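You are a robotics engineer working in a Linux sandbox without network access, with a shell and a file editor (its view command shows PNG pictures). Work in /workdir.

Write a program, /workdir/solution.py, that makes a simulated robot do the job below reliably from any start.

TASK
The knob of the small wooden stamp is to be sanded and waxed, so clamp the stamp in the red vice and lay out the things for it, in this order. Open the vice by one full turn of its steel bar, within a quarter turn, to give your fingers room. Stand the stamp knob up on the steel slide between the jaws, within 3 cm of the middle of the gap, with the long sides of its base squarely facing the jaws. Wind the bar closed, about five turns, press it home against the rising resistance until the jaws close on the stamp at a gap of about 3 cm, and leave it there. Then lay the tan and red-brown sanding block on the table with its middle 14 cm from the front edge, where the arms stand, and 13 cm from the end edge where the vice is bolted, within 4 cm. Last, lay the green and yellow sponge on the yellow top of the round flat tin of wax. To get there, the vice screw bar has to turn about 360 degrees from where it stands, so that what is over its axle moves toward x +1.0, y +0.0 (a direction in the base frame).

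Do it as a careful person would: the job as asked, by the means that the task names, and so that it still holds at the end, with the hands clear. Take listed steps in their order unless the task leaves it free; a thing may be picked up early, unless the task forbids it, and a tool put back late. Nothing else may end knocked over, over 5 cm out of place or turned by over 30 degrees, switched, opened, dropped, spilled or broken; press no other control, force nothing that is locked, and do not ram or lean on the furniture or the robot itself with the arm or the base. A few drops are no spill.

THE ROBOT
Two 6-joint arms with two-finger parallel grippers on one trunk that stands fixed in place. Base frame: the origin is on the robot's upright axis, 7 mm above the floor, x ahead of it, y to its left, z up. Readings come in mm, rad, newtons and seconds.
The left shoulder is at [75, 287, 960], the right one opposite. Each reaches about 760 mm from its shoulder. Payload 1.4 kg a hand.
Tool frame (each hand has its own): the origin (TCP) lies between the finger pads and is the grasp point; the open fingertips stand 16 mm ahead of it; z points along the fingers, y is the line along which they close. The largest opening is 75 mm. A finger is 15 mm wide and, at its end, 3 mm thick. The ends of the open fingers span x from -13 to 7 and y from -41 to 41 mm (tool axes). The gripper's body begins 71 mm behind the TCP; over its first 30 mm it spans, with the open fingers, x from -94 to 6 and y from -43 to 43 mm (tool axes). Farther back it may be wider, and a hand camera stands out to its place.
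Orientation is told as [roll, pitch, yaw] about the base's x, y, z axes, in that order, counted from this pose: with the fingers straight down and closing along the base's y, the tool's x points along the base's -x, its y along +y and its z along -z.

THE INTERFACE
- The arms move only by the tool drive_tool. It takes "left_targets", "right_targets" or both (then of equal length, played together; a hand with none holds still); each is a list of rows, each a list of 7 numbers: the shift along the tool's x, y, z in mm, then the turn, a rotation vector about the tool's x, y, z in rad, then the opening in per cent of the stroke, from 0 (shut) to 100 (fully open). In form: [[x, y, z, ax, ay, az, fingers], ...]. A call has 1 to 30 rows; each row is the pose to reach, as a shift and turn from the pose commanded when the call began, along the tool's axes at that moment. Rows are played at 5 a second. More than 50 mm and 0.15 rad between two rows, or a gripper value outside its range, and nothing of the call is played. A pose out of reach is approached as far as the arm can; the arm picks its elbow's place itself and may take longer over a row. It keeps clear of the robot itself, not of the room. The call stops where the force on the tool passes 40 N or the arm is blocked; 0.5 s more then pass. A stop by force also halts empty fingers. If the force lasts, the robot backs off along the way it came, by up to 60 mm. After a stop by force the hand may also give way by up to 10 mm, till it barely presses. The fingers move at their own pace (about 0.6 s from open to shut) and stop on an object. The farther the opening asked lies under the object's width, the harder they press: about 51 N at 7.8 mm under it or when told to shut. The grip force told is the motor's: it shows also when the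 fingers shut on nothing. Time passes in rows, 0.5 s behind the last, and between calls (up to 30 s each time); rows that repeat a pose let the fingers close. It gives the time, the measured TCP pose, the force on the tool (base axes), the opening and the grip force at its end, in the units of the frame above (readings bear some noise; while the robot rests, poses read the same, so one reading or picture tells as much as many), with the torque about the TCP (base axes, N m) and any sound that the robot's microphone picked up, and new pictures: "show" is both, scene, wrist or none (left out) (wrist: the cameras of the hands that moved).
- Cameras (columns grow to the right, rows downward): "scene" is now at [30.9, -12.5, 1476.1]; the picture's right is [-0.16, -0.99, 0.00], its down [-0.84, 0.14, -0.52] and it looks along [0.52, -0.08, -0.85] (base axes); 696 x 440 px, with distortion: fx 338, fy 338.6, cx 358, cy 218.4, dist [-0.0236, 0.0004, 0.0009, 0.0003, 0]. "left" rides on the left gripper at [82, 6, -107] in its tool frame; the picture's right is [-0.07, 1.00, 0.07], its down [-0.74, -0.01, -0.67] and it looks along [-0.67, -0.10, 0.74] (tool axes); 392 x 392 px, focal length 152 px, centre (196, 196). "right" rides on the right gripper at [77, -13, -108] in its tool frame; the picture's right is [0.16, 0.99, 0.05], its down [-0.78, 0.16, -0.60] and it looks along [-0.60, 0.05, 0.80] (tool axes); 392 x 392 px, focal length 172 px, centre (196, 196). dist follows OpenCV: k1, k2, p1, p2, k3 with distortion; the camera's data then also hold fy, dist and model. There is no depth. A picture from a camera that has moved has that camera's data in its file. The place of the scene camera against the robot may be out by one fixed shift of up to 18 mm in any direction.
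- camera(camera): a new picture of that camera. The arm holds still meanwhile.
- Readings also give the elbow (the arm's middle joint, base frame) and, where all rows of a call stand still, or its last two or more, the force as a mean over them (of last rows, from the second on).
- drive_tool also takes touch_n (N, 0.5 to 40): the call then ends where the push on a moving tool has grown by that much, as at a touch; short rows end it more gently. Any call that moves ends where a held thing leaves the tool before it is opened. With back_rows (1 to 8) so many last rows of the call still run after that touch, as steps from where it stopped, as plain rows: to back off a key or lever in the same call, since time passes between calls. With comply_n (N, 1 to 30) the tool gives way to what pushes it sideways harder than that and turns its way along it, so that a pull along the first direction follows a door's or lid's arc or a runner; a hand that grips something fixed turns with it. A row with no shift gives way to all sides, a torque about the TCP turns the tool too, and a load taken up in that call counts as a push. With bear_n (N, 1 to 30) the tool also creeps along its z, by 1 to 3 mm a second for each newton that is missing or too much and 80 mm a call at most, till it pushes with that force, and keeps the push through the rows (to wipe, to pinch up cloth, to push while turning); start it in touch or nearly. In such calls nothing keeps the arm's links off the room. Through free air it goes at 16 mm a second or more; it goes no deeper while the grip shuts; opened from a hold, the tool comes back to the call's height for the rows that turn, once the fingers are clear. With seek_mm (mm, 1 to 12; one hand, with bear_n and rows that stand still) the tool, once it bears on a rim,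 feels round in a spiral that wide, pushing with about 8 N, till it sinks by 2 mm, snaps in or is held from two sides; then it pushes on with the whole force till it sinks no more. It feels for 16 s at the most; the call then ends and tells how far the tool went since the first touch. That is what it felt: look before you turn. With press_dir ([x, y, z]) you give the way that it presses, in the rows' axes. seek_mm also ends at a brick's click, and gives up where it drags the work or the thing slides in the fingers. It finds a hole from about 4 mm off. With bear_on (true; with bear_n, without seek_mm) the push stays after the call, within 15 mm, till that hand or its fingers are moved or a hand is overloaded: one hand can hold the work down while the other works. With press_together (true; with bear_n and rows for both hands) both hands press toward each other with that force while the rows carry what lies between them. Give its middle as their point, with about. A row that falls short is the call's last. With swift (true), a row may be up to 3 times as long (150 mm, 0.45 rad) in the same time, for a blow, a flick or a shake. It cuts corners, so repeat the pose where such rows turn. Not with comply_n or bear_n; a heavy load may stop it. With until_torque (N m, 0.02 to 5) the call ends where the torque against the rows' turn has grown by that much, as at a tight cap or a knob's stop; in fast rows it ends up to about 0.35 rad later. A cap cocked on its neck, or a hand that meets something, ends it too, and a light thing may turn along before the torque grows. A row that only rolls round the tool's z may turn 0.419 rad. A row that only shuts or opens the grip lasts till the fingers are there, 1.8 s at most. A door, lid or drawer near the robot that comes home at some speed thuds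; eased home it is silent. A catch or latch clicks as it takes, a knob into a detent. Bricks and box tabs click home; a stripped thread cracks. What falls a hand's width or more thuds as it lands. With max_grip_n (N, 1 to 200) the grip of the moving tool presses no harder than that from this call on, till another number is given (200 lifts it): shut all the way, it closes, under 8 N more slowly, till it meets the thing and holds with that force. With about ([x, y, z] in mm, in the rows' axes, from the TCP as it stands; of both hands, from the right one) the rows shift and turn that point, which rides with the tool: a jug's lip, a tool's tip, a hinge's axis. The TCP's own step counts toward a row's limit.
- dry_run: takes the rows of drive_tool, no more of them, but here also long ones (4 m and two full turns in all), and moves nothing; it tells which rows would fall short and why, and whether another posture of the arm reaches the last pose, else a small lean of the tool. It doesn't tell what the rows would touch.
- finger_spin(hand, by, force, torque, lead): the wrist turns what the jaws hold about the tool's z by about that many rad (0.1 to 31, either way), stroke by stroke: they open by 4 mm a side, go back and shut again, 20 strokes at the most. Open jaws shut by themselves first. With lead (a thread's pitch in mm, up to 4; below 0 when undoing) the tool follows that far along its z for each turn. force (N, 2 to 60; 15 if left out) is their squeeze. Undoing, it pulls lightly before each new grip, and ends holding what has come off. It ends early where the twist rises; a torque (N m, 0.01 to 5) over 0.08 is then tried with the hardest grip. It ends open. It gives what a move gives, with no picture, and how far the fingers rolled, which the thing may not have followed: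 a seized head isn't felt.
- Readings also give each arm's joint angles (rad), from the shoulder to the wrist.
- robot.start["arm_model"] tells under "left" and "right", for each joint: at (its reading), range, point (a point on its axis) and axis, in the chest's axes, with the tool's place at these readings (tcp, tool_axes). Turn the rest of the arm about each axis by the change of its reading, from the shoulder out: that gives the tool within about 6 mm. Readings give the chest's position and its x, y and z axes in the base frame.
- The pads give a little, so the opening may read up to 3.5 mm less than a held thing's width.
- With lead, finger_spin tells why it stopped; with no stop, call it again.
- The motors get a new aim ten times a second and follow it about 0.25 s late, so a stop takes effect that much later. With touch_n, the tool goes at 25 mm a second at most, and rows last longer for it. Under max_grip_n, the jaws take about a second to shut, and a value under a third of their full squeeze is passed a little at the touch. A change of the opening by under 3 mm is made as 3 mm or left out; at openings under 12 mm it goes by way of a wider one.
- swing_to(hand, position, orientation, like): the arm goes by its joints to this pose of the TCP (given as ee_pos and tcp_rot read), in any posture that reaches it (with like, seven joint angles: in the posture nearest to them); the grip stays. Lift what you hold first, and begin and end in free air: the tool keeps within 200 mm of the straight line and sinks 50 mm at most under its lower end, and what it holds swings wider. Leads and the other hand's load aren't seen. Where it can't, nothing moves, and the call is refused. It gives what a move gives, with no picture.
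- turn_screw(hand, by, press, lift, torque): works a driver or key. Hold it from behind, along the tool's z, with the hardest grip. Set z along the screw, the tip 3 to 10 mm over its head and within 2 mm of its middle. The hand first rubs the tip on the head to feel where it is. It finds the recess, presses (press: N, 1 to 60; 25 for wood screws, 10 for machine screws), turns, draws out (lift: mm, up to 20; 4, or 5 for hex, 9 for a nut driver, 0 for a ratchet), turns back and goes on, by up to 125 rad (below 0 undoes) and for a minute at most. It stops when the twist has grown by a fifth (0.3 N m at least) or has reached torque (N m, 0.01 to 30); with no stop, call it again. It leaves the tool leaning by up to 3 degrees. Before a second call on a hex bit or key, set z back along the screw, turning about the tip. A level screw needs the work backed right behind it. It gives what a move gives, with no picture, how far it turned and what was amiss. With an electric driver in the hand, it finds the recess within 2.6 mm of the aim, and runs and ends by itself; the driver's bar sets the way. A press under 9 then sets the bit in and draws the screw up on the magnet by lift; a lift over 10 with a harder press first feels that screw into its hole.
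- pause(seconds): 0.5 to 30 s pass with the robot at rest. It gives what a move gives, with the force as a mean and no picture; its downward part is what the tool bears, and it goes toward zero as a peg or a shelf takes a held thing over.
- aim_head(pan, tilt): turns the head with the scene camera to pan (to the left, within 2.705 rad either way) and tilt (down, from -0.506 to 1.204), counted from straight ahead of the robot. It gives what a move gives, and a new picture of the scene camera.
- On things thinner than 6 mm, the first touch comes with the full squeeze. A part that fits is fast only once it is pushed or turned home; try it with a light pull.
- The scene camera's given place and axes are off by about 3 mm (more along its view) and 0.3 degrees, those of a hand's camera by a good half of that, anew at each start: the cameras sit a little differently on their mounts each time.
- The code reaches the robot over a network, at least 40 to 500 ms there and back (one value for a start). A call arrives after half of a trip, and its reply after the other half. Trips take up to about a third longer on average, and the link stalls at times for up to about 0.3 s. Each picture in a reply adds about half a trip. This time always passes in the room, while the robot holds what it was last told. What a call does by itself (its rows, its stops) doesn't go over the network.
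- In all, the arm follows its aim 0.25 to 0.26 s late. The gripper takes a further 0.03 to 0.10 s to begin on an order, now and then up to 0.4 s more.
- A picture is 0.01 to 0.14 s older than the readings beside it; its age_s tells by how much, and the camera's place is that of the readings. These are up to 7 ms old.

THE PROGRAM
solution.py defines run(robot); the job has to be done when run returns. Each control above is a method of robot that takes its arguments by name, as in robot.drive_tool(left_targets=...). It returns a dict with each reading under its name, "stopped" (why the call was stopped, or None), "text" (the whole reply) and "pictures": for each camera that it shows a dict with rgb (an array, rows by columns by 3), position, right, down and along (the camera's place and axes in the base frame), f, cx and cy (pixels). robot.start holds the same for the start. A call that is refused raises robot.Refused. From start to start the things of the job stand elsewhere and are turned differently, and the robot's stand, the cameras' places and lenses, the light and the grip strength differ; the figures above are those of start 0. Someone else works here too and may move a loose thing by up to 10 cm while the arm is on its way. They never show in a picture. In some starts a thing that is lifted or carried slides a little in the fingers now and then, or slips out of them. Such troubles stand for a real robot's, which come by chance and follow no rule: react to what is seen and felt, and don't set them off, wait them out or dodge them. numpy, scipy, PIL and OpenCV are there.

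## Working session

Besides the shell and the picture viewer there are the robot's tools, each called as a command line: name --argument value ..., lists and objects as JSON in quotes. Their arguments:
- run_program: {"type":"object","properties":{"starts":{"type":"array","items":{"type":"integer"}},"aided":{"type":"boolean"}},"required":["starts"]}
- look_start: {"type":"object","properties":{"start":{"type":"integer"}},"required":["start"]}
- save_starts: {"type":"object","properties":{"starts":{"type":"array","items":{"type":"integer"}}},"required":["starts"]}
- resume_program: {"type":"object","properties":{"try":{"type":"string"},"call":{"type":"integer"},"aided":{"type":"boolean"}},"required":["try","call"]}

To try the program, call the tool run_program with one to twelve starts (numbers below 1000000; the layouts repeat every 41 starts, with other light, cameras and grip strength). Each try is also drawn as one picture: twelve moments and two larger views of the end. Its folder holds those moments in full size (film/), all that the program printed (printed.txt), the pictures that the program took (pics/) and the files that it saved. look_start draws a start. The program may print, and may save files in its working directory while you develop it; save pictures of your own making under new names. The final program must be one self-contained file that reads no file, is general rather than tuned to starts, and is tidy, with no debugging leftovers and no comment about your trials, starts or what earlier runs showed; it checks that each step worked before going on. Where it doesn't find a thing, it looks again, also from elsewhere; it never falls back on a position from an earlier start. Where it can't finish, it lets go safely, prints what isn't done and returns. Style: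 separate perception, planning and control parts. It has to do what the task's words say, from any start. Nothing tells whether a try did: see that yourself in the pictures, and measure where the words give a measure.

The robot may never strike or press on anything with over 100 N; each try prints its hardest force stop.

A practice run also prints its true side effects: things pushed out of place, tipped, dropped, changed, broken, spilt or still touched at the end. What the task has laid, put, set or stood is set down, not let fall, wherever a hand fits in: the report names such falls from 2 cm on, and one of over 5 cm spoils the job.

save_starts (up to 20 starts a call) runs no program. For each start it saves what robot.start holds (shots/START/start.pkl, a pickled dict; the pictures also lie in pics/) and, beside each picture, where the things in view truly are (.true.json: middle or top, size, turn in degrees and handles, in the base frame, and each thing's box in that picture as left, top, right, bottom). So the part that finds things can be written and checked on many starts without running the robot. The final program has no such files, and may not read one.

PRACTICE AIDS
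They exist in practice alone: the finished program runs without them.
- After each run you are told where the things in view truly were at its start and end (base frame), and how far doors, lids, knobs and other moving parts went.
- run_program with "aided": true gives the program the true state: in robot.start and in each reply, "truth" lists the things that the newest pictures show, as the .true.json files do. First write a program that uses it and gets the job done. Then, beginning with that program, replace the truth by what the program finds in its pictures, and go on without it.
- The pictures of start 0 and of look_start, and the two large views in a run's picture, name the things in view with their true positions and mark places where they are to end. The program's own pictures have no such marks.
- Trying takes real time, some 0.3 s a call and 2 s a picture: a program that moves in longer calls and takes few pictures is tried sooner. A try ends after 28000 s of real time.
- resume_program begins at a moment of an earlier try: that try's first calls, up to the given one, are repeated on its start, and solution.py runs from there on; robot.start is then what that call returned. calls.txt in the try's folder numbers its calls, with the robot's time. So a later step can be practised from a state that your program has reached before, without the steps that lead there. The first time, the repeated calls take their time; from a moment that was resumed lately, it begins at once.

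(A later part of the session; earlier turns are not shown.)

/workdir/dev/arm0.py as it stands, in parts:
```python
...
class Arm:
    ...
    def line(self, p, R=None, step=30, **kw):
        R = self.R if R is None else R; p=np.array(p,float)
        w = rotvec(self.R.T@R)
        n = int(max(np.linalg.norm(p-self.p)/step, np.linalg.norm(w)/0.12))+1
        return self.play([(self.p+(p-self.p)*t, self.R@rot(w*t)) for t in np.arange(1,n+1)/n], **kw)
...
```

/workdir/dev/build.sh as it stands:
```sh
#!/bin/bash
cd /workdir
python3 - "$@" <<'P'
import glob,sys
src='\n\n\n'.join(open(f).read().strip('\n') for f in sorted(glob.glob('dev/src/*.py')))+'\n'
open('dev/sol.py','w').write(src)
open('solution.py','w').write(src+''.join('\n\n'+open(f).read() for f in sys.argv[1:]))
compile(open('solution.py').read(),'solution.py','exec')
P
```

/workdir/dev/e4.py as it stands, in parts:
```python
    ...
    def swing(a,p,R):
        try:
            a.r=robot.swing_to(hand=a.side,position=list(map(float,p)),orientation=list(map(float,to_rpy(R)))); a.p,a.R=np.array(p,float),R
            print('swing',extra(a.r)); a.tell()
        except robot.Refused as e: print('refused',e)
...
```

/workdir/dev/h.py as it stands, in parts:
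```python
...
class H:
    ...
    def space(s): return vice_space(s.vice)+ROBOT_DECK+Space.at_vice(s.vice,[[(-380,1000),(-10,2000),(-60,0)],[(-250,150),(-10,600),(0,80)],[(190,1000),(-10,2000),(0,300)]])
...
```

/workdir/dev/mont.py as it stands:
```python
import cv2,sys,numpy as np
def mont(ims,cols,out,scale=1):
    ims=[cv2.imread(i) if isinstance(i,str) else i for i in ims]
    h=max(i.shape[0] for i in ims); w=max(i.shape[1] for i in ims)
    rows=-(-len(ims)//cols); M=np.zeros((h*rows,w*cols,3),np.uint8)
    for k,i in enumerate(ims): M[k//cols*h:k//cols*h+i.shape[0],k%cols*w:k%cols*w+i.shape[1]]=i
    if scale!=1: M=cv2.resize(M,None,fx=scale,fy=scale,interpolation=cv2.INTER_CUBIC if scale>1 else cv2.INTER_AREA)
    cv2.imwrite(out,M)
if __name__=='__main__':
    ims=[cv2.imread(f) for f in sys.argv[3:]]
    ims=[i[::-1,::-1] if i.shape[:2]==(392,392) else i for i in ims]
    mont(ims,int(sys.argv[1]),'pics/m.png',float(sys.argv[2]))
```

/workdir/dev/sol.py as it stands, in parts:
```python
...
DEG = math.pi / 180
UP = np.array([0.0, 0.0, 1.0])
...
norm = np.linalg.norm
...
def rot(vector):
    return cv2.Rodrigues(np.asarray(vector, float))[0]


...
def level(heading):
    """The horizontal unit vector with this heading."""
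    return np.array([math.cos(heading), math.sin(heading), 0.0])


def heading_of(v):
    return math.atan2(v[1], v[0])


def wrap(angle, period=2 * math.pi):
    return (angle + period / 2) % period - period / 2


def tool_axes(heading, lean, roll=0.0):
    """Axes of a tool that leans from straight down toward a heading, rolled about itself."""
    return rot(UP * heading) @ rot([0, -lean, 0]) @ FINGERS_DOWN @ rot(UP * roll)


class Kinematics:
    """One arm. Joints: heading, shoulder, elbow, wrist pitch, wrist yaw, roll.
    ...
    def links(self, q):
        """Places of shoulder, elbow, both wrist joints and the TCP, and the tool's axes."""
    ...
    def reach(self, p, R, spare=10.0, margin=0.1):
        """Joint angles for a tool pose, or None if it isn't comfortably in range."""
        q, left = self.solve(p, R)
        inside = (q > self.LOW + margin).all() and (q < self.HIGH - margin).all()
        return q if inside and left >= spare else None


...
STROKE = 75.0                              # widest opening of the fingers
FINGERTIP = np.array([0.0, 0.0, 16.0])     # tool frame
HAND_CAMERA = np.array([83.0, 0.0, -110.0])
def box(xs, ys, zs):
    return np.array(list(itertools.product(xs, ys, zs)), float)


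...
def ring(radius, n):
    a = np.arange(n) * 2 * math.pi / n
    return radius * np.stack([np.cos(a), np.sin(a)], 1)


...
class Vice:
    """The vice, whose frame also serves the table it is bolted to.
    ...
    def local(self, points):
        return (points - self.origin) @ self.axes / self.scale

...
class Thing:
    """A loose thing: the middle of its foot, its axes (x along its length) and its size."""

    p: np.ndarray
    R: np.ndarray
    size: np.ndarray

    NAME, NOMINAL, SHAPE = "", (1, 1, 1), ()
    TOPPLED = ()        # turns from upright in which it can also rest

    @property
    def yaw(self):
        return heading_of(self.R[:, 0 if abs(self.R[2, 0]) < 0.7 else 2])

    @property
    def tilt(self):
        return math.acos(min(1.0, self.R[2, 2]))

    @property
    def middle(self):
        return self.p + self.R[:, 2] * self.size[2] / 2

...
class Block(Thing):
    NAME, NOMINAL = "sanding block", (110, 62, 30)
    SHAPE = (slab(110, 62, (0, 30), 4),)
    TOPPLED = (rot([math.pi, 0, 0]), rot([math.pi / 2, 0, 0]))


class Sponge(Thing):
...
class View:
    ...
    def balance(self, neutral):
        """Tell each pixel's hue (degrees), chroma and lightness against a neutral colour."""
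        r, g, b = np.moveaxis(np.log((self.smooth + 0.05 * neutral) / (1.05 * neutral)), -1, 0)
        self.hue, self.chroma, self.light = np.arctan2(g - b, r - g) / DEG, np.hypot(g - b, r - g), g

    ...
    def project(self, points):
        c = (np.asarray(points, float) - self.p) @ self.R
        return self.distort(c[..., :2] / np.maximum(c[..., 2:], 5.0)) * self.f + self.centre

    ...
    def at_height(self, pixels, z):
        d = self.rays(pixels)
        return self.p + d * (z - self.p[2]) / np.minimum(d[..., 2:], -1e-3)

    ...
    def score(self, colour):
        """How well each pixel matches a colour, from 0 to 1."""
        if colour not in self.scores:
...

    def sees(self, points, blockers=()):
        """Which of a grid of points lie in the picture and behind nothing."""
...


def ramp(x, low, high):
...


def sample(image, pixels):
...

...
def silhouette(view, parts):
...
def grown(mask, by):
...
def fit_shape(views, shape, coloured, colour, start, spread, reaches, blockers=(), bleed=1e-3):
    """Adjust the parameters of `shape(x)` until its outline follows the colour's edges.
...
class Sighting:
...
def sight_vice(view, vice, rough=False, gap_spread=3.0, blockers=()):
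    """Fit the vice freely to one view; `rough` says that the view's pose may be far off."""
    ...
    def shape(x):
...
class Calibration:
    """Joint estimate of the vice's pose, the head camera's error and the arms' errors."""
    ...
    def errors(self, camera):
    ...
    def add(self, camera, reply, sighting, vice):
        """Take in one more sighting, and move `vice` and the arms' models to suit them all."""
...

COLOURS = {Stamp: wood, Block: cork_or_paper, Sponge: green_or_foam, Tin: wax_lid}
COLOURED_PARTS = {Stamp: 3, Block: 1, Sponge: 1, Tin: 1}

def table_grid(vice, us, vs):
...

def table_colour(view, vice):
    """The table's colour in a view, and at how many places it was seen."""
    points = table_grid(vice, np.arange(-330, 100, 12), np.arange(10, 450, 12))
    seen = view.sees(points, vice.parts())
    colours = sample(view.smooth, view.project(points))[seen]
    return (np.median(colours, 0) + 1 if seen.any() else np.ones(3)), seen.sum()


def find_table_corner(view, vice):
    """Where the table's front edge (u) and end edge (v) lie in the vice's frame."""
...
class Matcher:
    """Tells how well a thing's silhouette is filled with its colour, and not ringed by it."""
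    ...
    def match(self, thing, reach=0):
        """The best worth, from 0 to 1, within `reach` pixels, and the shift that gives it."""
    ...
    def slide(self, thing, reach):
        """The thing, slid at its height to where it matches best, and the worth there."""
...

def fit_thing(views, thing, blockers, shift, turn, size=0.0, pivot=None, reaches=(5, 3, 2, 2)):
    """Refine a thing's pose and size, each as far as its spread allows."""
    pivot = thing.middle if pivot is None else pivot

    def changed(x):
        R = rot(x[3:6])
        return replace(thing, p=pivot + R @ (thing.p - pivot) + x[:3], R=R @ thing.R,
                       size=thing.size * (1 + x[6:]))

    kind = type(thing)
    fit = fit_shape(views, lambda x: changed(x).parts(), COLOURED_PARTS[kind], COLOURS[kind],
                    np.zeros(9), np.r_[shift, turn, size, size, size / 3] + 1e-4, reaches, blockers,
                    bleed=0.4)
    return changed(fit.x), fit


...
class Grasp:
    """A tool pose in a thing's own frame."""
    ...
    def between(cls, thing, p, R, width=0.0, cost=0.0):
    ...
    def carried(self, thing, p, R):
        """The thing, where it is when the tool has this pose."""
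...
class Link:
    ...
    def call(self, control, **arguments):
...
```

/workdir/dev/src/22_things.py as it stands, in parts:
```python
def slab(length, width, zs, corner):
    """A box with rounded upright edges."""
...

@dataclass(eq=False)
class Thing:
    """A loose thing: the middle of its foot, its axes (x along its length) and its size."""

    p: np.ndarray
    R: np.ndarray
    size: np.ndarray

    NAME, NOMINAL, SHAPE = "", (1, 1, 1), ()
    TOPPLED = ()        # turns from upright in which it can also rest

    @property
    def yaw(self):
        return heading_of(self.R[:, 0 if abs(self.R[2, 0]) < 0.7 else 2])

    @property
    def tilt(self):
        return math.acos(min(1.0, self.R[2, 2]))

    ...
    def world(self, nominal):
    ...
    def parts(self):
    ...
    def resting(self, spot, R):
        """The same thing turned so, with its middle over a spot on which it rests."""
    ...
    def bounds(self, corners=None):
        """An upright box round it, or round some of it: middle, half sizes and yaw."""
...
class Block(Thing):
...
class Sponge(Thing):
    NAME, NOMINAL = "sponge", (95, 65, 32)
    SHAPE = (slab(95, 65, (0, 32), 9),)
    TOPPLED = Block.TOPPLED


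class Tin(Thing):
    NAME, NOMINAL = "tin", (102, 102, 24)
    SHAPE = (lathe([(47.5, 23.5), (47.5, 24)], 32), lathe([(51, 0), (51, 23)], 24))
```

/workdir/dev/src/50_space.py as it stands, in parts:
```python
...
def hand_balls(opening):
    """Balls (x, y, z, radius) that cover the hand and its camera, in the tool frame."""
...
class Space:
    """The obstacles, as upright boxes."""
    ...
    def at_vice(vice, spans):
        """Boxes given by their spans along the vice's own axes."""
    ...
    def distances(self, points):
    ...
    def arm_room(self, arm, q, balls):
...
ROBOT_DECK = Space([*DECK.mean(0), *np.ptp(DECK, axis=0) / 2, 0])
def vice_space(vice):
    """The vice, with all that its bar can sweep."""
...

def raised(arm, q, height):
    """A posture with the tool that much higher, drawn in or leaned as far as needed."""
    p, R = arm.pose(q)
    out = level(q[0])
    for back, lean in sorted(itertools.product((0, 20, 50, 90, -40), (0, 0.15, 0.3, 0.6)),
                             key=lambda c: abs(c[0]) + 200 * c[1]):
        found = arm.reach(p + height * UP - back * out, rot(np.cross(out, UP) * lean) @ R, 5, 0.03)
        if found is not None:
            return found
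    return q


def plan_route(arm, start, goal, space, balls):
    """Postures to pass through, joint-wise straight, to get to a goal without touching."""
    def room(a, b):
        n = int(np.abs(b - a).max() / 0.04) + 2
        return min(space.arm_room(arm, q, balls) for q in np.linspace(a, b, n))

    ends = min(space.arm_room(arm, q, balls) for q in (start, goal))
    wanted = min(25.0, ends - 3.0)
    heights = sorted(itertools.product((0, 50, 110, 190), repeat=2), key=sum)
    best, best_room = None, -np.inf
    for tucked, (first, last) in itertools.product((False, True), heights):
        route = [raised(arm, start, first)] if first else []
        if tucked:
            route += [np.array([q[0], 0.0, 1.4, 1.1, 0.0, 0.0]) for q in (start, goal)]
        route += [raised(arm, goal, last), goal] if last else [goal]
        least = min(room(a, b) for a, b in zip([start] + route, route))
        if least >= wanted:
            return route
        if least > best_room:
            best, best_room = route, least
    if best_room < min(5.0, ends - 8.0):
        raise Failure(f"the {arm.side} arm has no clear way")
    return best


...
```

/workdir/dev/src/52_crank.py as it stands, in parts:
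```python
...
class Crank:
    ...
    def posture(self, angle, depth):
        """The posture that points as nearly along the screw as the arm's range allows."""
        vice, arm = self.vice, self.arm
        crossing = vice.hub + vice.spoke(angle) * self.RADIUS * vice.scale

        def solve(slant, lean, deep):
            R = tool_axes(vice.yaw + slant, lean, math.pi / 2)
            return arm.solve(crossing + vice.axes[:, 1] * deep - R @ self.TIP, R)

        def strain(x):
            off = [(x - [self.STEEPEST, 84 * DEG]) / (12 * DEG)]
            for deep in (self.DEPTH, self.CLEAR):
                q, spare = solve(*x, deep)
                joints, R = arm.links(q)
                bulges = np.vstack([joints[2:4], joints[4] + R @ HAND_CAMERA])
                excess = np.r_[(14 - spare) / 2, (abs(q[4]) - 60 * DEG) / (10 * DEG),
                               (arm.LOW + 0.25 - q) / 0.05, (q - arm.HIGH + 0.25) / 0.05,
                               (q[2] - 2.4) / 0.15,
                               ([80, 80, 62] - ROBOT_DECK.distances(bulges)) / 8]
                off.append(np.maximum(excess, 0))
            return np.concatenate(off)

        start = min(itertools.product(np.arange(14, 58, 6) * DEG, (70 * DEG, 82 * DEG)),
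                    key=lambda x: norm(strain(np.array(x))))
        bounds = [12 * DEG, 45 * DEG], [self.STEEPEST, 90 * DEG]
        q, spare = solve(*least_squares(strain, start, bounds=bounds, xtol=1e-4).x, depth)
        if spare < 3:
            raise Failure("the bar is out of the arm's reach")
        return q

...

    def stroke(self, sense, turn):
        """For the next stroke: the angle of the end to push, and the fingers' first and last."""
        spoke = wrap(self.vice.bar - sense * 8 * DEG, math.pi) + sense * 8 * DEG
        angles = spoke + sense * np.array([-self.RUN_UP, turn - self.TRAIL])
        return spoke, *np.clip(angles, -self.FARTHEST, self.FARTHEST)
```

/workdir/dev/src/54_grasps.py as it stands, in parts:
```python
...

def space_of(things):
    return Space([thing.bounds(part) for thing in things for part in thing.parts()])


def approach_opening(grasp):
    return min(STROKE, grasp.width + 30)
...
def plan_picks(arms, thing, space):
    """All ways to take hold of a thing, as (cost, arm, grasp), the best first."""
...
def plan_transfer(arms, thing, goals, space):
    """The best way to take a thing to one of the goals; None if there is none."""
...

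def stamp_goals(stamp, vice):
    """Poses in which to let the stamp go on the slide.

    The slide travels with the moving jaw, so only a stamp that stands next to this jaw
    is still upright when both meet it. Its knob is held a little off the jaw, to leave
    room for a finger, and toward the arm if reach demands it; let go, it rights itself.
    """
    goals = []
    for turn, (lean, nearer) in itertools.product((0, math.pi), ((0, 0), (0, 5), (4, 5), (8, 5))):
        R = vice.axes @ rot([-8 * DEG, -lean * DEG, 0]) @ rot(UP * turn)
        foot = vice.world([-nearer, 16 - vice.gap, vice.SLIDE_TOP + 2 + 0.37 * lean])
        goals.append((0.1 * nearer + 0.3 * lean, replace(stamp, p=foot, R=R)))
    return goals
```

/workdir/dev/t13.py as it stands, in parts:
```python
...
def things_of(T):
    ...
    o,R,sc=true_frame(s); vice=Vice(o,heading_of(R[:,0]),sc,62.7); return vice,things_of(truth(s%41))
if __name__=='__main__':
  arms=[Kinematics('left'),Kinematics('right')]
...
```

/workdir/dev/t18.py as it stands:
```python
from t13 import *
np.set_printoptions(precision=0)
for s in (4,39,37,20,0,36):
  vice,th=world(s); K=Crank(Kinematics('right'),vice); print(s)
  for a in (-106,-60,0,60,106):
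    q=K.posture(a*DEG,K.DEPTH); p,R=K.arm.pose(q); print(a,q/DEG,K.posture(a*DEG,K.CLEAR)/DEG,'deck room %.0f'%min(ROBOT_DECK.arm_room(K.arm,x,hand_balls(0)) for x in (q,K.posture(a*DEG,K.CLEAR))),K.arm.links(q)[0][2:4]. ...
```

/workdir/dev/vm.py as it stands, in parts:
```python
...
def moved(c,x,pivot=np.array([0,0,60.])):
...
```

```bash
cd /workdir && python3 - <<'P'
f='dev/src/52_crank.py'; s=open(f).read()
old=s[s.index("                joints, R = arm.links(q)\n"):s.index("                off.append(np.maximum")]
s=s.replace(old,'''                excess = np.r_[(14 - spare) / 2, (abs(q[4]) - 60 * DEG) / (10 * DEG),
                               (arm.LOW + 0.25 - q) / 0.05, (q - arm.HIGH + 0.25) / 0.05,
                               (q[2] - 2.4) / 0.15, (40 - ROBOT_DECK.arm_room(arm, q, balls)) / 7]
''').replace("vice, arm = self.vice, self.arm\n","vice, arm, balls = self.vice, self.arm, hand_balls(0)\n")
old=s[s.index("    def stroke(self, sense, turn):"):]
s=s.replace(old,'''    def stroke(self, sense, turn):
        """For the next stroke: the angle of the end to push, and the fingers' first and last.

        No stroke is just half a turn long, as the bar would then look as if it hadn't moved.
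        """
        spoke = wrap(self.vice.bar - sense * 5 * DEG, math.pi) + sense * 5 * DEG
        turn = min(turn, self.FARTHEST + self.TRAIL - sense * spoke)
        if abs(turn - math.pi) < 15 * DEG:
            turn = math.pi - 15 * DEG
        angles = spoke + sense * np.array([-self.RUN_UP, turn - self.TRAIL])
        return spoke, *np.clip(angles, -self.FARTHEST, self.FARTHEST)
''')
open(f,'w').write(s)

f='dev/src/22_things.py'; s=open(f).read()
s=s.replace('''    SHAPE = (slab(95, 65, (0, 32), 9),)
    TOPPLED = Block.TOPPLED
''','''    SHAPE = (slab(95, 65, (0, 32), 9),)
    TOPPLED = Block.TOPPLED


class Scourer(Sponge):
    """The sponge, with its green layer as a part of its own."""

    SHAPE = (slab(95, 65, (24, 32), 9), slab(95, 65, (0, 24), 9))
''')
s+='''

@dataclass
class Workplace:
    """All that is known of the vice, the table and what lies on it."""

    vice: Vice = None
    corner: np.ndarray = None                       # the table's, in the vice's frame
    things: dict = field(default_factory=dict)      # by their kinds
    clutter: list = field(default_factory=list)     # boxes, as spans in the vice's frame

    def spot(self, from_front, from_end):
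        """The point of the table's top at these distances from its edges."""
        return self.vice.world([*self.corner, 0]) + self.vice.axes @ [from_front, from_end, 0]

    def edge_distance(self, point):
        return (self.vice.local(point)[:2] - self.corner).min()
'''
open(f,'w').write(s)

f='dev/src/50_space.py'; s=open(f).read()
old=s[s.index("def raised(arm, q, height):"):s.index("def plan_route(")]
s=s.replace(old,'''def obstacles(work, without=None):
    """All that the hands have to keep off, but for one kind of thing."""
    if work.corner is None:
        return ROBOT_DECK
    table = [(work.corner[0], 1000), (work.corner[1], 2000), (-60, 0)]
    things = [thing for kind, thing in work.things.items() if kind is not without]
    return (ROBOT_DECK + vice_space(work.vice) + Space.at_vice(work.vice, [table, *work.clutter])
            + Space([thing.bounds(part) for thing in things for part in thing.parts()]))


def shifted(arm, q, shift):
    """A posture with the tool shifted, and drawn in or leaned as far as reach demands."""
    p, R = arm.pose(q)
    out = level(q[0])
    for back, lean in sorted(itertools.product((0, 8, 20, 50, 90, -40), (0, 0.15, 0.3, 0.6)),
                             key=lambda c: abs(c[0]) + 200 * c[1]):
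        found = arm.reach(p + shift - back * out, rot(np.cross(out, UP) * lean) @ R, 4, 0.03)
        if found is not None:
            return found
    return q


''').replace("raised(arm, start, first)","shifted(arm, start, first * UP)").replace("raised(arm, goal, last)","shifted(arm, goal, last * UP)")
s+='''

def plan_table_views(arm, work, space):
    """Postures from which the hand's camera looks over parts of the table."""
    found = []
    for target in (work.spot(300, 330), work.spot(150, 130)):
        heading = heading_of(target - arm.mount)
        R = tool_axes(heading, 15 * DEG)
        for back in (120, 200, 280, 40):
            q = arm.reach(target + 290 * UP - back * level(heading) - R @ HAND_CAMERA, R)
            if q is not None and space.arm_room(arm, q, hand_balls(STROKE)) > 40:
                found.append(q)
                break
    return found
'''
open(f,'w').write(s)

f='dev/src/54_grasps.py'; s=open(f).read()
s=s.replace('''def space_of(things):
    return Space([thing.bounds(part) for thing in things for part in thing.parts()])


''','')
s=s[:s.index("def stamp_goals(")]+'''def room_for(thing, space):
    """The clearance round a thing, at half its height."""
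    *middle, half_length, half_width, _, yaw = thing.bounds()
    grid = box(np.linspace(-1, 1, 7) * half_length, np.linspace(-1, 1, 5) * half_width, (0,))
    return space.distances(middle + grid @ rot(UP * yaw).T).min()


def stamp_goals(stamp, work):
    """Poses in which to let the stamp go on the slide, with their costs.

    The slide travels with the moving jaw, so only a stamp that stands next to this jaw
    is still upright when both meet it. Its knob is held a little off the jaw, to leave
    room for a finger, and toward the arm if reach demands it; let go, it rights itself.
    """
    vice, goals = work.vice, []
    for turn, off_jaw, (lean, nearer) in itertools.product(
            (0, math.pi), (0, 4), ((0, 0), (0, 5), (4, 5), (8, 5))):
        R = vice.axes @ rot([-8 * DEG, -lean * DEG, 0]) @ rot(UP * turn)
        foot = vice.world([-nearer, 16 + off_jaw - vice.gap, vice.SLIDE_TOP + 2 + 0.37 * lean])
        goals.append((0.1 * nearer + 0.3 * lean + off_jaw, replace(stamp, p=foot, R=R)))
    return sorted(goals, key=lambda goal: goal[0])


def goals_around(thing, spot, misses, space):
    """Poses, turned any way, in which a thing rests on a spot or misses it by little."""
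    spots = [spot] + [spot + [x, y, 0] for miss in misses for x, y in ring(miss, 6)]
    goals = []
    for place, turn in itertools.product(spots, np.arange(-180, 180, 15) * DEG):
        goal = thing.resting(place, rot(UP * turn) @ thing.R)
        room = room_for(goal, space)
        if room > 5:
            goals.append((norm(place - spot) / 6 + 0.2 * abs(turn) + 10 / room, goal))
    return sorted(goals, key=lambda goal: goal[0])


def plan_staging(arms, thing, goals, work, space):
    """A transfer to a free place on the table from which a goal is easier to get to."""
    def grid(R):
        spots = [work.spot(u, v) for u in range(80, 330, 40) for v in range(70, 320, 40)]
        poses = [thing.resting(spot, R) for spot in spots]
        poses.sort(key=lambda pose: norm(pose.p - work.spot(140, 130)))
        return [pose for pose in poses if room_for(pose, space) > 0.45 * min(thing.size[1:])]

    for yaw in np.arange(0, 180, 30) * DEG:
        for pose in grid(work.vice.axes @ rot(UP * yaw))[:3]:
            both_ways = [(0, pose), (0, replace(pose, R=rot(UP * math.pi) @ pose.R))]
            transfer = plan_transfer(arms, thing, both_ways, space)
            if transfer and plan_transfer(arms, pose, goals, space):
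                return transfer
    top_in_front = rot(UP * (work.vice.yaw + math.pi - heading_of(thing.R[:, 2]))) @ thing.R
    return plan_transfer(arms, thing, list(enumerate(grid(top_in_front))), space)


def plan_drag(arms, thing, work, space):
    """A way to slide a flat thing, under the fingertips, to where it can be grasped.

    Returns the arm, its postures along the way and the thing at the end, or None.
    """
    *middle, half_length, _, half_height, yaw = thing.bounds()
    balls = hand_balls(0)

    def touching(arm, tip, heading):
        for lean in np.arange(35, 73, 1.5) * DEG:
            R = tool_axes(heading, lean, math.pi / 2)
            q = arm.reach(tip - R @ FINGERTIP, R, 12, 0.15)
            if q is not None:
                return q if space.arm_room(arm, q, balls) > 5 else None
        return None

    options = itertools.product(arms, range(40, 281, 40), np.arange(-60, 61, 20) * DEG,
                                np.arange(-60, 61, 20) * DEG)
    options = sorted(options, key=lambda o: o[1] / 80 + abs(o[2]) + 1.5 * abs(o[3]))
    for least_room, worst_pick in ((min(10, room_for(thing, space) - 2), 3), (-25, math.inf)):
        for arm, distance, bearing, twist in options:
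            out = heading_of(middle - arm.mount)
            tip = middle + half_height * UP - level(yaw) * math.cos(yaw - out) * half_length * 0.6
            way = []
            for t in np.linspace(0, 1, int(distance / 20 + abs(twist) * 3) + 1):
                at, turn = tip - t * distance * level(out + bearing), rot(UP * t * twist)
                way.append((at, out + t * twist,
                            replace(thing, p=at + turn @ (thing.p - tip), R=turn @ thing.R)))
            end = way[-1][2]
            if (work.edge_distance(end.middle) < 80 or touching(arm, tip, out) is None
                    or any(room_for(pose, space) < least_room for *_, pose in way)):
                continue
            picks = plan_picks(arms, end, space)
            if picks and picks[0][0] < worst_pick:
                postures = [touching(arm, at, heading) for at, heading, _ in way]
                if all(q is not None for q in postures):
                    return arm, postures, end
    return None
'''
open(f,'w').write(s)
P
dev/build.sh; python3 dev/t18.py | grep -o "room [0-9]*" | tr '\n' ' '
cat > dev/t20.py <<'P'
from t13 import *
import sys
np.set_printoptions(precision=0)
def work_of(s):
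    vice,th=world(s); w=Workplace(vice,np.array([-372.,-8]),th); return w
arms=[Kinematics('left'),Kinematics('right')]
def solve(w,K,goals):
    th=w.things[K]; sp=obstacles(w,K); o=''; t0=time.time()
    for i in range(4):
        G=goals(th,sp); t=plan_transfer(arms,th,G,sp)
        if t: o+='%s%.1f'%(t.arm.side[0].upper(),t.cost); w.things[K]=t.goal; break
        if plan_picks(arms,th,sp):
            t=plan_staging(arms,th,G,w,sp)
            if not t: o+='NOSTAGE'; break
            o+='stage(%s) '%t.arm.side[0]; th=t.goal
        else:
            d=plan_drag(arms,th,w,sp)
            if not d: o+='NODRAG'; break
            o+='drag(%s %.0f %.0f) '%(d[0].side[0],norm(d[2].p-th.p),wrap(d[2].yaw-th.yaw)/DEG); th=d[2]
    dt=time.time()-t0
    return o+(' %.0fs'%dt if dt>2 else '')
if __name__=='__main__':
  rng=np.random.default_rng(int(sys.argv[1]))
  for s in range(41):
    w=work_of(s); o=[]
    if Tin not in w.things: continue
    for K,g in ((Stamp,lambda t,sp:stamp_goals(t,w)),(Block,lambda t,sp:goals_around(t,w.spot(140,130),(12,24),sp)),(Sponge,lambda t,sp:goals_around(t,w.things[Tin].world([0,0,24]),(),sp))):
        if int(sys.argv[1]):
            for k in range(100):
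                t=w.things[K]; R=rot(UP*rng.uniform(-.5,.5))@t.R
                if K is Stamp and len(sys.argv)>2: R=rot(UP*rng.uniform(-3.2,3.2))@K.TOPPLED[rng.integers(2)]
                t=t.resting(t.p+level(rng.uniform(0,7))*rng.uniform(50,100),R)
                if room_for(t,obstacles(w,K))>10 and w.edge_distance(t.p)>40: w.things[K]=t; break
        o.append(solve(w,K,g))
    print(s,' | '.join(o))
P
python3 dev/t20.py 0
```

```text
room 83 room 56 room 28 room 46 room 75 room 38 room 39 room 68 room 93 room 87 room 102 room 73 room 42 room 62 room 94 room 71 room 40 room 18 room 36 room 68 room 215 room 193 room 175 room 192 room 214 room 244 room 245 room 250 room 258 room 258 0 R2.1 | L3.1 | L2.1
1 R5.6 | drag(l 80 0) L3.3 | L1.8
2 R2.2 | drag(l 80 0) L3.5 | L2.1
3 R2.2 | L2.7 | L2.1
4 R0.7 | R2.3 | R2.4
5 L2.7 | drag(l 160 0) L3.0 | L1.8
6 R1.9 | drag(l 159 -20) L3.2 | L1.9
7 R6.1 | drag(l 120 0) L2.5 | L1.9
8 R3.8 | drag(l 40 0) L4.1 | L2.0
9 R7.4 | drag(l 80 0) L3.4 | L2.1
10 R2.0 | drag(l 81 -20) R3.5 | L2.3
12 R4.6 | drag(l 37 20) L4.0 | L1.9
13 R4.2 | L2.9 | L2.1
14 R2.0 | drag(l 40 0) L3.1 | L2.2
15 R3.9 | L3.7 | L2.3
16 R4.6 | drag(l 38 40) L3.7 | L1.8
17 R3.8 | drag(l 43 -20) R3.5 | L2.2
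18 R6.6 | drag(l 79 -20) L3.4 | L2.0
19 R7.3 | drag(l 75 40) L3.8 | L3.0
20 R0.6 | R2.3 | R2.4
21 R7.4 | drag(l 117 20) L3.2 | L1.9
22 R5.4 | L3.3 | L2.9
23 R3.3 | L3.0 | L2.4
24 R5.8 | L2.5 | L1.8
25 R4.8 | L3.5 | L2.1
26 R2.3 | L3.0 | L2.3
27 R5.9 | drag(l 83 40) L3.8 | L1.7
28 R6.6 | drag(l 41 20) L3.2 | L2.3
29 L2.5 | L2.8 | L2.3
30 R2.8 | drag(l 37 -20) L3.2 | L2.4
31 R1.0 | drag(r 40 0) R2.8 | R2.3
32 R4.6 | L3.8 | L1.7
33 R1.3 | L2.2 | L2.1
34 R2.4 | L3.1 | L2.4
35 R3.6 | drag(l 80 0) L2.9 | L1.9
36 R6.5 | drag(l 158 -20) L3.8 | L2.1
37 R0.8 | R2.1 | R2.5
38 R4.0 | L2.4 | L2.0
39 R0.9 | drag(r 44 40) L4.0 | L1.9
40 R3.7 | L3.6 | L1.5
```

```bash
cd /workdir && (python3 dev/t20.py 1 > /tmp/a.txt; python3 dev/t20.py 2 >> /tmp/a.txt) & (cd /workdir; python3 dev/t20.py 3 t > /tmp/b.txt); wait; grep -E "NO|stage|[0-9]s" /tmp/a.txt; echo; cut -d'|' -f1 /tmp/b.txt | tr '\n' ';'; grep -E "\|.*NO" /tmp/b.txt
```

```text
5 L2.6 | drag(l 160 0) L4.7 3s | L1.8
9 R7.4 | NODRAG | L2.4
19 R4.8 | drag(l 160 0) L4.5 3s | L2.6
1 stage(l) R4.8 | drag(l 160 0) L3.6 | L2.5
2 R2.7 | NODRAG | L2.2
6 R1.8 | NODRAG | L2.1
7 stage(r) R3.7 | L2.8 | L2.6
9 R3.8 | NODRAG | L2.2
28 stage(l) R6.0 | NODRAG 2s | L3.0
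39 R0.8 | drag(l 38 20) L4.3 3s | L2.0

0 stage(l) R2.0 ;1 drag(l 40 0) stage(l) R4.8 ;2 stage(l) R2.3 ;3 drag(r 40 0) stage(l) stage(l) R1.6 ;4 stage(r) R0.7 ;5 NOSTAGE ;6 R8.5 ;7 stage(r) R3.7 ;8 drag(l 80 0) NOSTAGE ;9 NOSTAGE ;10 drag(l 40 0) stage(r) R2.1 ;12 stage(l) R4.8 ;13 stage(r) R4.1 ;14 stage(r) R1.4 ;15 stage(r) R1.9 ;16 stage(r) R5.1 ;17 R7.3 ;18 stage(l) R5.9 ;19 drag(l 40 0) R7.0 ;20 stage(r) stage(l) R0.7 ;21 stage(l) R4.8 ;22 drag(l 40 0) NOSTAGE ;23 drag(r 82 40) stage(l) stage(l) R3.5 ;24 stage(l) R4.0 ;25 stage(r) R5.1 ;26 stage(r) R2.0 ;27 NOSTAGE ;28 drag(l 73 20) stage(l) stage(l) R6.2 ;29 NOSTAGE ;30 R12.9 ;31 stage(r) stage(r) R0.8 ;32 L11.9 ;33 drag(l 40 0) NOSTAGE ;34 R7.8 ;35 stage(l) R3.6 ;36 stage(r) R6.7 ;37 stage(r) stage(r) R1.1 ;38 stage(l) R4.1 ;39 stage(r) R0.7 ;40 stage(l) R3.1 ;19 drag(l 40 0) R7.0 | NODRAG 2s | L2.1
27 NOSTAGE | drag(l 37 40) NOSTAGE | L1.9
```

```bash
cd /workdir
python3 - <<'P'
f='dev/src/34_find.py'; s=open(f).read()
s=s.replace('''COLOURS = {Stamp: wood, Block: cork_or_paper, Sponge: green_or_foam, Tin: wax_lid}
COLOURED_PARTS = {Stamp: 3, Block: 1, Sponge: 1, Tin: 1}''','''COLOURS = {Stamp: wood, Block: cork_or_paper, Sponge: green_or_foam, Scourer: green, Tin: wax_lid}
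COLOURED_PARTS = {Stamp: 3, Block: 1, Sponge: 1, Scourer: 1, Tin: 1}''')
old=s[s.index("def fit_thing("):]
s=s.replace(old,'''def fit_thing(views, thing, blockers, shift, turn, size=0.0, frame=None, reaches=(5, 3, 2, 2)):
    """Refine a thing's pose and size, each as far as its spread allows.

    Shift and turn are told in `frame`, a point and axes, or else at the thing's middle.
    """
    pivot, axes = frame or (thing.middle, np.eye(3))

    def changed(x):
        R = rot(axes @ x[3:6])
        return replace(thing, p=pivot + R @ (thing.p - pivot) + axes @ x[:3], R=R @ thing.R,
                       size=thing.size * (1 + x[6:]))

    kind = type(thing)
    fit = fit_shape(views, lambda x: changed(x).parts(), COLOURED_PARTS[kind], COLOURS[kind],
                    np.zeros(9), np.r_[shift, turn, size, size, size] + 1e-4, reaches, blockers,
                    bleed=0.4)
    return changed(fit.x), fit


def search(view, thing, floor, zone, blockers, unknown):
    """Search a zone of a picture for a thing that rests at some height, on any of its faces.

    Returns it as found, or None.
    """
    kind = type(thing)
    matcher = Matcher(view, COLOURS[kind], unknown)
    mark = view.score({Block: sandpaper}.get(kind, COLOURS[kind])) * matcher.known * zone
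    blobs = cv2.GaussianBlur(mark, (0, 0), 5) - 0.8 * cv2.GaussianBlur(mark, (0, 0), 25)
    peaks = np.argwhere((blobs == cv2.dilate(blobs, np.ones((21, 21)))) & (blobs > 0.12))
    guesses = []
    for row, column in sorted(peaks, key=lambda peak: -blobs[tuple(peak)])[:10]:
        spot = np.r_[view.at_height([column, row], floor + thing.size[2] / 2)[:2], floor]
        for doubt, posture in [(0, np.eye(3))] + [(0.08, turn) for turn in kind.TOPPLED]:
            yaws = np.arange(0, 360 if doubt else 180, 15) * DEG
            tried = [matcher.slide(thing.resting(spot, rot(UP * a) @ posture), 16) for a in yaws]
            worth, guess = max(tried, key=lambda t: t[0])
            guesses.append((worth - doubt, doubt, guess))
    best, best_worth = None, 0.55
    for _, doubt, guess in sorted(guesses, key=lambda g: -g[0])[:4]:
        found, fit = fit_thing([view], guess, blockers, (10, 10, 0), (0, 0, 0.3), kind.SIZE_SPREAD)
        worth = (matcher.match(found)[0] + fit.quality) / 2 - doubt
        if worth > best_worth and fit.matched > 15:
            best, best_worth = found, worth
    return best


def find_clutter(view, work, known):
    """Boxes over all else that lies near the work: low over small things, high over large."""
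    cell = 12.0
    us = np.arange(work.corner[0] + 2 * cell, 330, cell)
    vs = np.arange(work.corner[1] + 2 * cell, 720, cell)
    points = table_grid(work.vice, us, vs)
    strange = (view.score(bare_table) < 0.4) * (1 - grown(silhouette(view, known), 5))
    strange = cv2.morphologyEx(strange, cv2.MORPH_OPEN, np.ones((4, 4), np.uint8))
    taken = view.sees(points) & (sample(strange, view.project(points)) > 0)
    _, labels, stats, _ = cv2.connectedComponentsWithStats(np.uint8(taken))
    boxes = []
    for u, row in zip(us, labels):
        for first, last in np.flatnonzero(np.diff(np.r_[0, row > 0, 0])).reshape(-1, 2):
            large = stats[row[first], cv2.CC_STAT_AREA] * cell ** 2 > 25000
            boxes.append([(u - cell / 2, u + cell / 2),
                          (vs[first] - cell / 2, vs[last - 1] + cell / 2),
                          (0, 150 if large else 40)])
    return boxes
''')
open(f,'w').write(s)
f='dev/src/22_things.py'; s=open(f).read()
s=s.replace('''    TOPPLED = ()        # turns from upright in which it can also rest
''','''    TOPPLED = ()            # turns from upright in which it can also rest
    SIZE_SPREAD = 0.002     # how far its size may be from that which the vice's scale gives
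''').replace('''    TOPPLED = (rot([math.pi, 0, 0]), rot([math.pi / 2, 0, 0]))
''','''    TOPPLED = (rot([math.pi, 0, 0]), rot([math.pi / 2, 0, 0]))
    SIZE_SPREAD = 0.03
''')
open(f,'w').write(s)
open('dev/src/36_senses.py','w').write('''class Senses:
    """Takes pictures, and enters what they show in the workplace's record."""

    def __init__(self, link, arms, work):
        self.link, self.work = link, work
        self.calibration = Calibration(arms)
        self.eye = np.array(link.reply["pictures"]["scene"]["position"])
        self.neutral = {}

    def look(self, camera):
        return self.develop(camera, self.link.call("camera", camera=camera))

    def look_toward(self, point):
        d = point - self.eye
        tilt = min(1.2, math.atan2(-d[2], norm(d[:2])))
        return self.develop("scene", self.link.call("aim_head", pan=heading_of(d), tilt=tilt))

    def develop(self, camera, reply):
        view = self.calibration.view(camera, reply)
        if self.work.vice:
            colour, count = table_colour(view, self.work.vice, self.solids())
            if count > 250 or camera not in self.neutral:
                self.neutral[camera] = colour
            view.balance(self.neutral[camera])
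        return view

    def solids(self, but=None):
        """The parts of the vice and of all known things but one."""
        return self.work.vice.parts() + [part for kind, thing in self.work.things.items()
                                         if not isinstance(but, kind) for part in thing.parts()]

    def unknown(self, view, thing):
        """The pixels that tell nothing about a thing: other things, and the brown floor."""
        u, v = self.work.corner
        points = self.work.vice.local(view.at_height(
            np.moveaxis(np.indices(view.size[::-1])[::-1], 0, -1), self.work.vice.table_z))
        floor = ((points[..., 0] < u) | (points[..., 1] < v + 3)) & (view.light < -0.3)
        return silhouette(view, view.blockers + self.solids(thing)) | floor

    def calibrate(self, camera, view):
        """Take the vice in the newest picture as a measure of the camera's place."""
        sighting = sight_vice(view, self.work.vice, rough=camera != "scene")
        if sighting:
            self.calibration.add(camera, self.link.reply, sighting, self.work.vice)
        return sighting

    def find(self, view, kind):
        """Search the table for a thing; None if it isn't to be seen."""
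        vice, (u, v) = self.work.vice, self.work.corner
        thing = kind(np.zeros(3), np.eye(3), np.array(kind.NOMINAL) * vice.scale)
        zone = silhouette(view, [vice.world(box((u, 230), (v, 620), (0, 30)))])
        return search(view, thing, vice.table_z, zone, self.solids(thing),
                      self.unknown(view, thing))

    def confirm(self, views, thing, rise=0.0, tilt=0.0):
        """Refit a thing about where it is expected; None if the last view doesn't show it.

        `rise` and `tilt` tell how far it may be from its height and from its stance.
        """
        matcher = Matcher(views[-1], COLOURS[type(thing)], self.unknown(views[-1], thing))
        guess = matcher.slide(thing, 10)[1] if len(views) == 1 else thing
        found, fit = fit_thing(views, guess, self.solids(thing), (8, 8, rise), (tilt, tilt, 0.2),
                               thing.SIZE_SPREAD, reaches=(7, 5, 3, 2))
        worth = (matcher.match(found)[0] + fit.quality) / 2
        return found if worth > 0.55 and fit.matched > 15 else None

    def see_held(self, view, thing, tool):
        """Refit a thing between the fingers, where it can mainly slide and swing."""
        spin = 0.15 if isinstance(thing, Stamp) else 0.04
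        found, fit = fit_thing([view], thing, self.solids(thing), (5, 0.7, 5), (0.05, 0.25, spin),
                               frame=tool, reaches=(12, 8, 5, 3, 2))
        return found if fit.quality > 0.4 and fit.matched > 15 else None
''')
f='dev/src/34_find.py'; s=open(f).read()
s=s.replace("def table_colour(view, vice):","def table_colour(view, vice, solids):").replace('''    seen = view.sees(points, vice.parts())
    colours''','''    seen = view.sees(points, solids)
    colours''')
open(f,'w').write(s)
P
dev/build.sh
cat > dev/t21.py <<'P'
from t13 import *
import sol,pickle,sys
from mont import mont
class L:
    def __init__(s,r): s.reply=r
def load(d):
    D=pickle.load(open(f'runs/{d}/log.pkl','rb')); log=D['log']; w=Workplace(Vice(*D['vice']))
    S=Senses(L(log[0][2]),{k:Kinematics(k) for k in('left','right')},w); c=S.calibration; c.x=D['x']
    for k,a in c.arms.items(): a.offset,a.shift=c.errors(k)[:6],c.errors(k)[6:9]
    return S,w,log
def draw(v,things,txt='',z=1,cols=((255,255,0),(255,0,255),(0,255,0))):
    im=cv2.resize((255*(v.rgb[...,::-1]/255)**.75).astype(np.uint8),None,fx=z,fy=z,interpolation=cv2.INTER_CUBIC)
    for t,c in zip(things,itertools.cycle(cols)):
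        for P in ([] if t is None else t.parts() if hasattr(t,'parts') else t): cv2.polylines(im,[cv2.convexHull((((np.clip(v.project(P),-3000,3000)+.5)*z-.5)*8).astype(np.int32))],True,c,1,cv2.LINE_AA,3)
    if im.shape[0]==im.shape[1]: im=np.ascontiguousarray(im[::-1,::-1])
    cv2.putText(im,txt,(2,14),0,.5,(255,255,255)); return im
Q=[]
_f=sol.fit_thing
def ft(*a,**k):
    r=_f(*a,**k); Q.append('q%.2f m%d'%(r[1].quality,r[1].matched)); return r
sol.fit_thing=ft
if __name__=='__main__':
  ims=[];big=[]
  for d in ('014_start0','011_start19','011_start36'):
    S,w,log=load(d); w.vice.gap=60; v=S.develop('scene',log[0][2]); w.corner=find_table_corner(v,w.vice); print(w.corner)
    for K in (Tin,Sponge,Block,Stamp): w.things[K]=S.find(v,K)
    w.clutter=find_clutter(v,w,S.solids()); big.append(draw(v,[S.solids(),[w.vice.world(box(b[0],b[1],(0,))) for b in w.clutter if b[2][1]>100],[w.vice.world(box(b[0],b[1],(0,))) for b in w.clutter if b[2][1]<100]]))
    vs=[]
    for tag,cam,r in log[1:]:
        v=S.develop(cam,r); T=things_of({x['name']:x for x in r.get('truth',[])})
        if cam=='scene' or tag not in('stamp','blk','held'): continue
        K=Block if tag=='blk' else Stamp; t0=time.time(); A=S.calibration.arms[cam]; tool=A.pose(A.angles(r))
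        if tag=='held': e=g.carried(w.things[K],*tool); f=S.see_held(v,e,tool)
        else:
            vs.append(v); e=w.things[K]; f=S.confirm([v],e,4)
            if f and len(vs)>1: f=S.confirm(vs[-2:],f,4)
            if f: w.things[K]=f; g=Grasp.between(f,*tool)
        t=T.get(K)
        print(d,tag,Q[-1],'%.1fs'%(time.time()-t0),f and t and (f.middle-t.middle,round(wrap(f.yaw-t.yaw,np.pi)/DEG,1),round(f.tilt/DEG),f.size-t.size))
        ims.append(draw(v,[f],tag))
  mont(big,2,'pics/m2.png'); mont(ims,5,'pics/m.png',.8)
P
python3 dev/t21.py
```

```text
[-370.   -8.]
014_start0 stamp q0.84 m109 0.1s (array([-3.8, -3.2, -0.6]), -0.8, 0, array([ 0. ,  0.3, -0.3]))
014_start0 stamp q0.68 m185 0.3s (array([-4.4, -3.8,  0.3]), -0.9, 0, array([-0. ,  0.3, -0.2]))
014_start0 stamp q0.70 m199 0.2s (array([-3.7, -4. ,  1. ]), -1.3, 0, array([ 0. ,  0.3, -0.3]))
014_start0 held q0.83 m103 0.1s (array([-2.6, -2.4,  1.5]), -1.5, 2, array([ 0. ,  0.3, -0.3]))
014_start0 held q0.78 m94 0.1s (array([-2.2, -0.2,  1.4]), -0.7, 3, array([ 0. ,  0.3, -0.3]))
014_start0 held q0.74 m90 0.1s (array([-2. , -2.2, -0.1]), -0.3, 10, array([ 0. ,  0.3, -0.3]))
014_start0 held q0.31 m11 0.1s None
014_start0 held q0.55 m12 0.1s None
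[-372.   -8.]
011_start19 blk q1.00 m73 0.1s (array([  6.5, -10.3,  -0.6]), -0.8, 0, array([ 0.2, -0.8, -1.3]))
011_start19 blk q0.99 m143 0.2s (array([ 6. , -9.6,  0. ]), -0.7, 0, array([ 0.2,  0.6, -2.4]))
011_start19 blk q0.00 m0 0.1s None
[-370.   -6.]
011_start36 blk q0.97 m124 0.1s (array([-4.7,  1. , -6.2]), 0.2, 0, array([-0.3,  0.1, -1.3]))
011_start36 blk q0.86 m234 0.2s (array([-7.3,  0.7, -1.4]), 0.3, 0, array([-3.5, -0.3, -3.5]))
011_start36 blk q0.00 m0 0.1s None
```

View /workdir/pics/m.png

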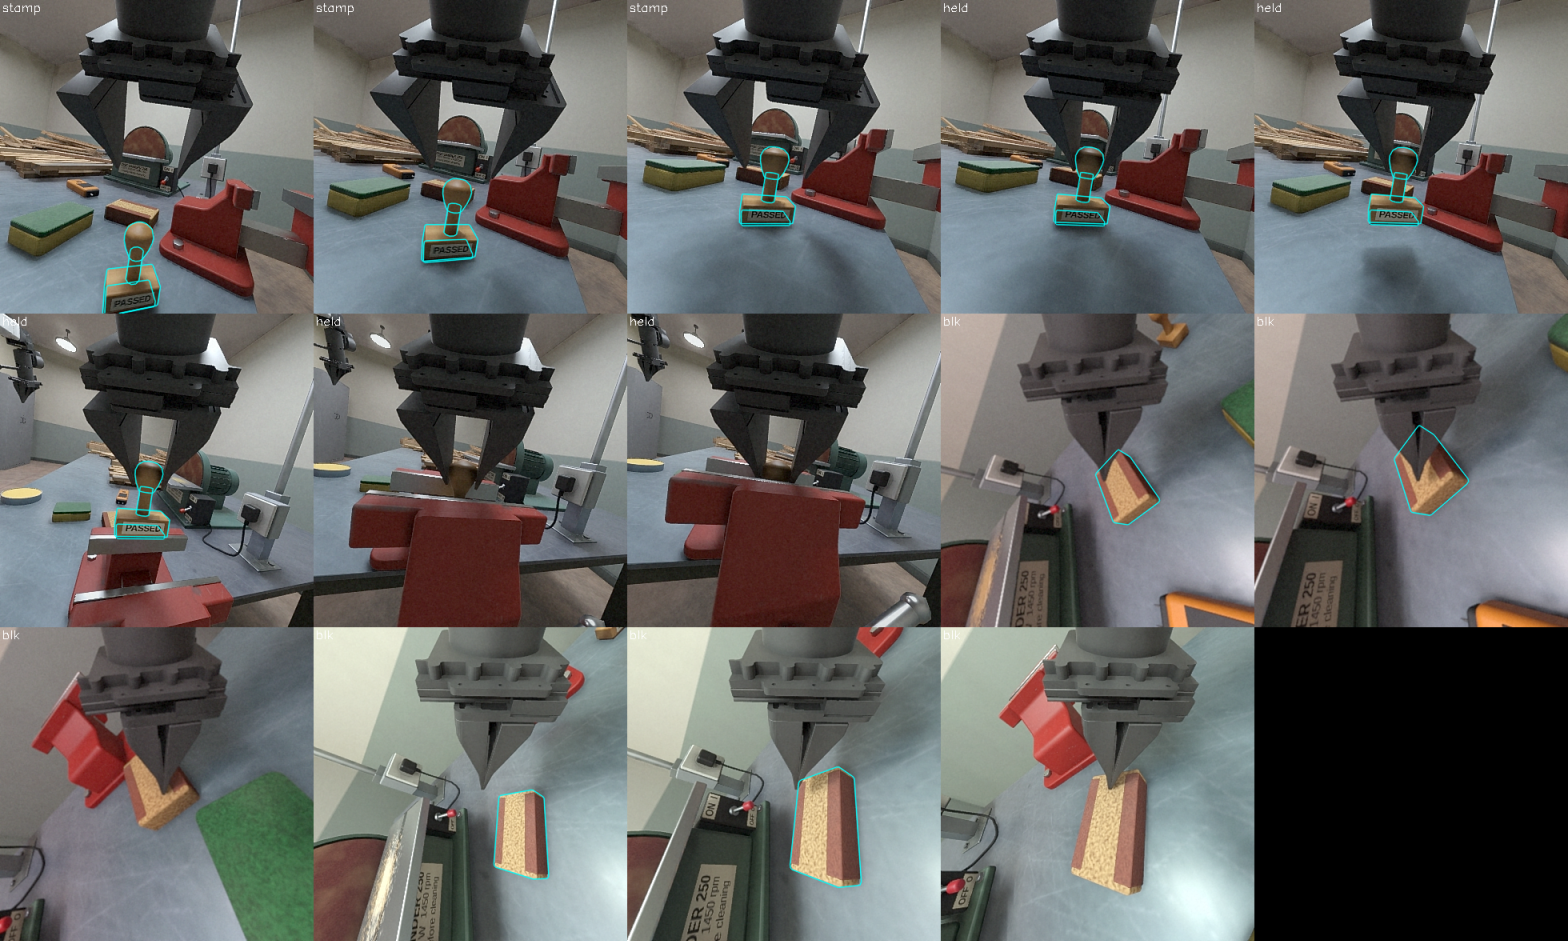

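View /workdir/pics/m2.png

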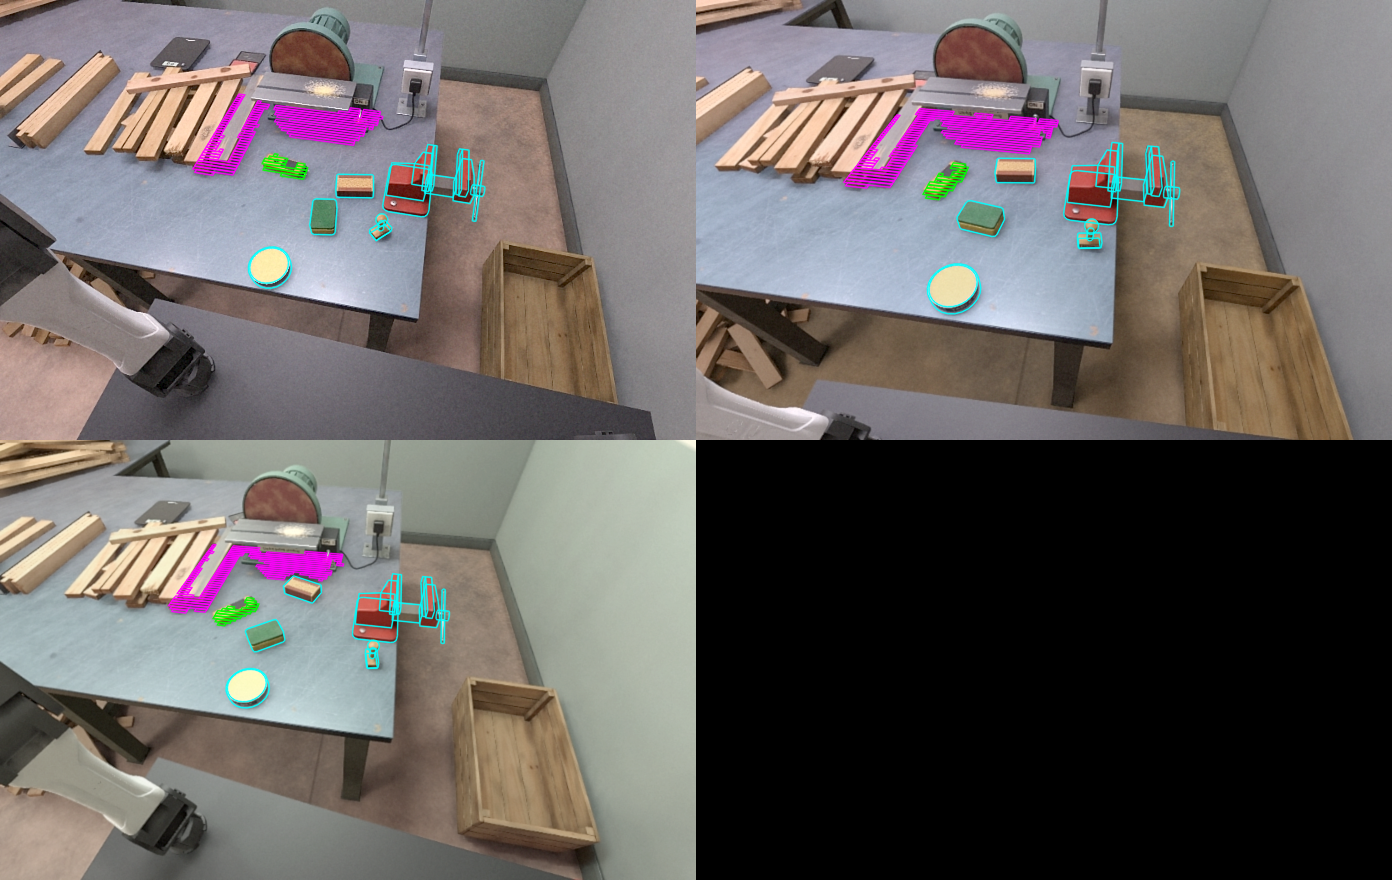

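```bash
cd /workdir && cat > dev/t22.py <<'P'
from t21 import *
ims=[]
for d in ('014_start0','011_start19','011_start36'):
    S,w,log=load(d); v=S.develop('scene',log[0][2])
    P=table_grid(w.vice,np.arange(330,-120,-1.5),np.arange(720,-10,-1.5)); px=v.project(P)
    a=sample(v.rgb,px)[...,::-1].astype(np.uint8).copy()
    for u in (100,200): cv2.line(a,(0,int((330-u)/1.5)),(30,int((330-u)/1.5)),(0,0,255))
    ims+=[a,cv2.applyColorMap(np.uint8(255*ramp(np.floor(sample(np.float32(v.light),px)*4)/4,-2,0)),cv2.COLORMAP_JET),cv2.applyColorMap(np.uint8(255*ramp(sample(np.float32(v.chroma),px),0,.6)),cv2.COLORMAP_JET)]
mont(ims,3,'pics/m.png')
P
python3 dev/t22.py
```

```text
(no output)
```

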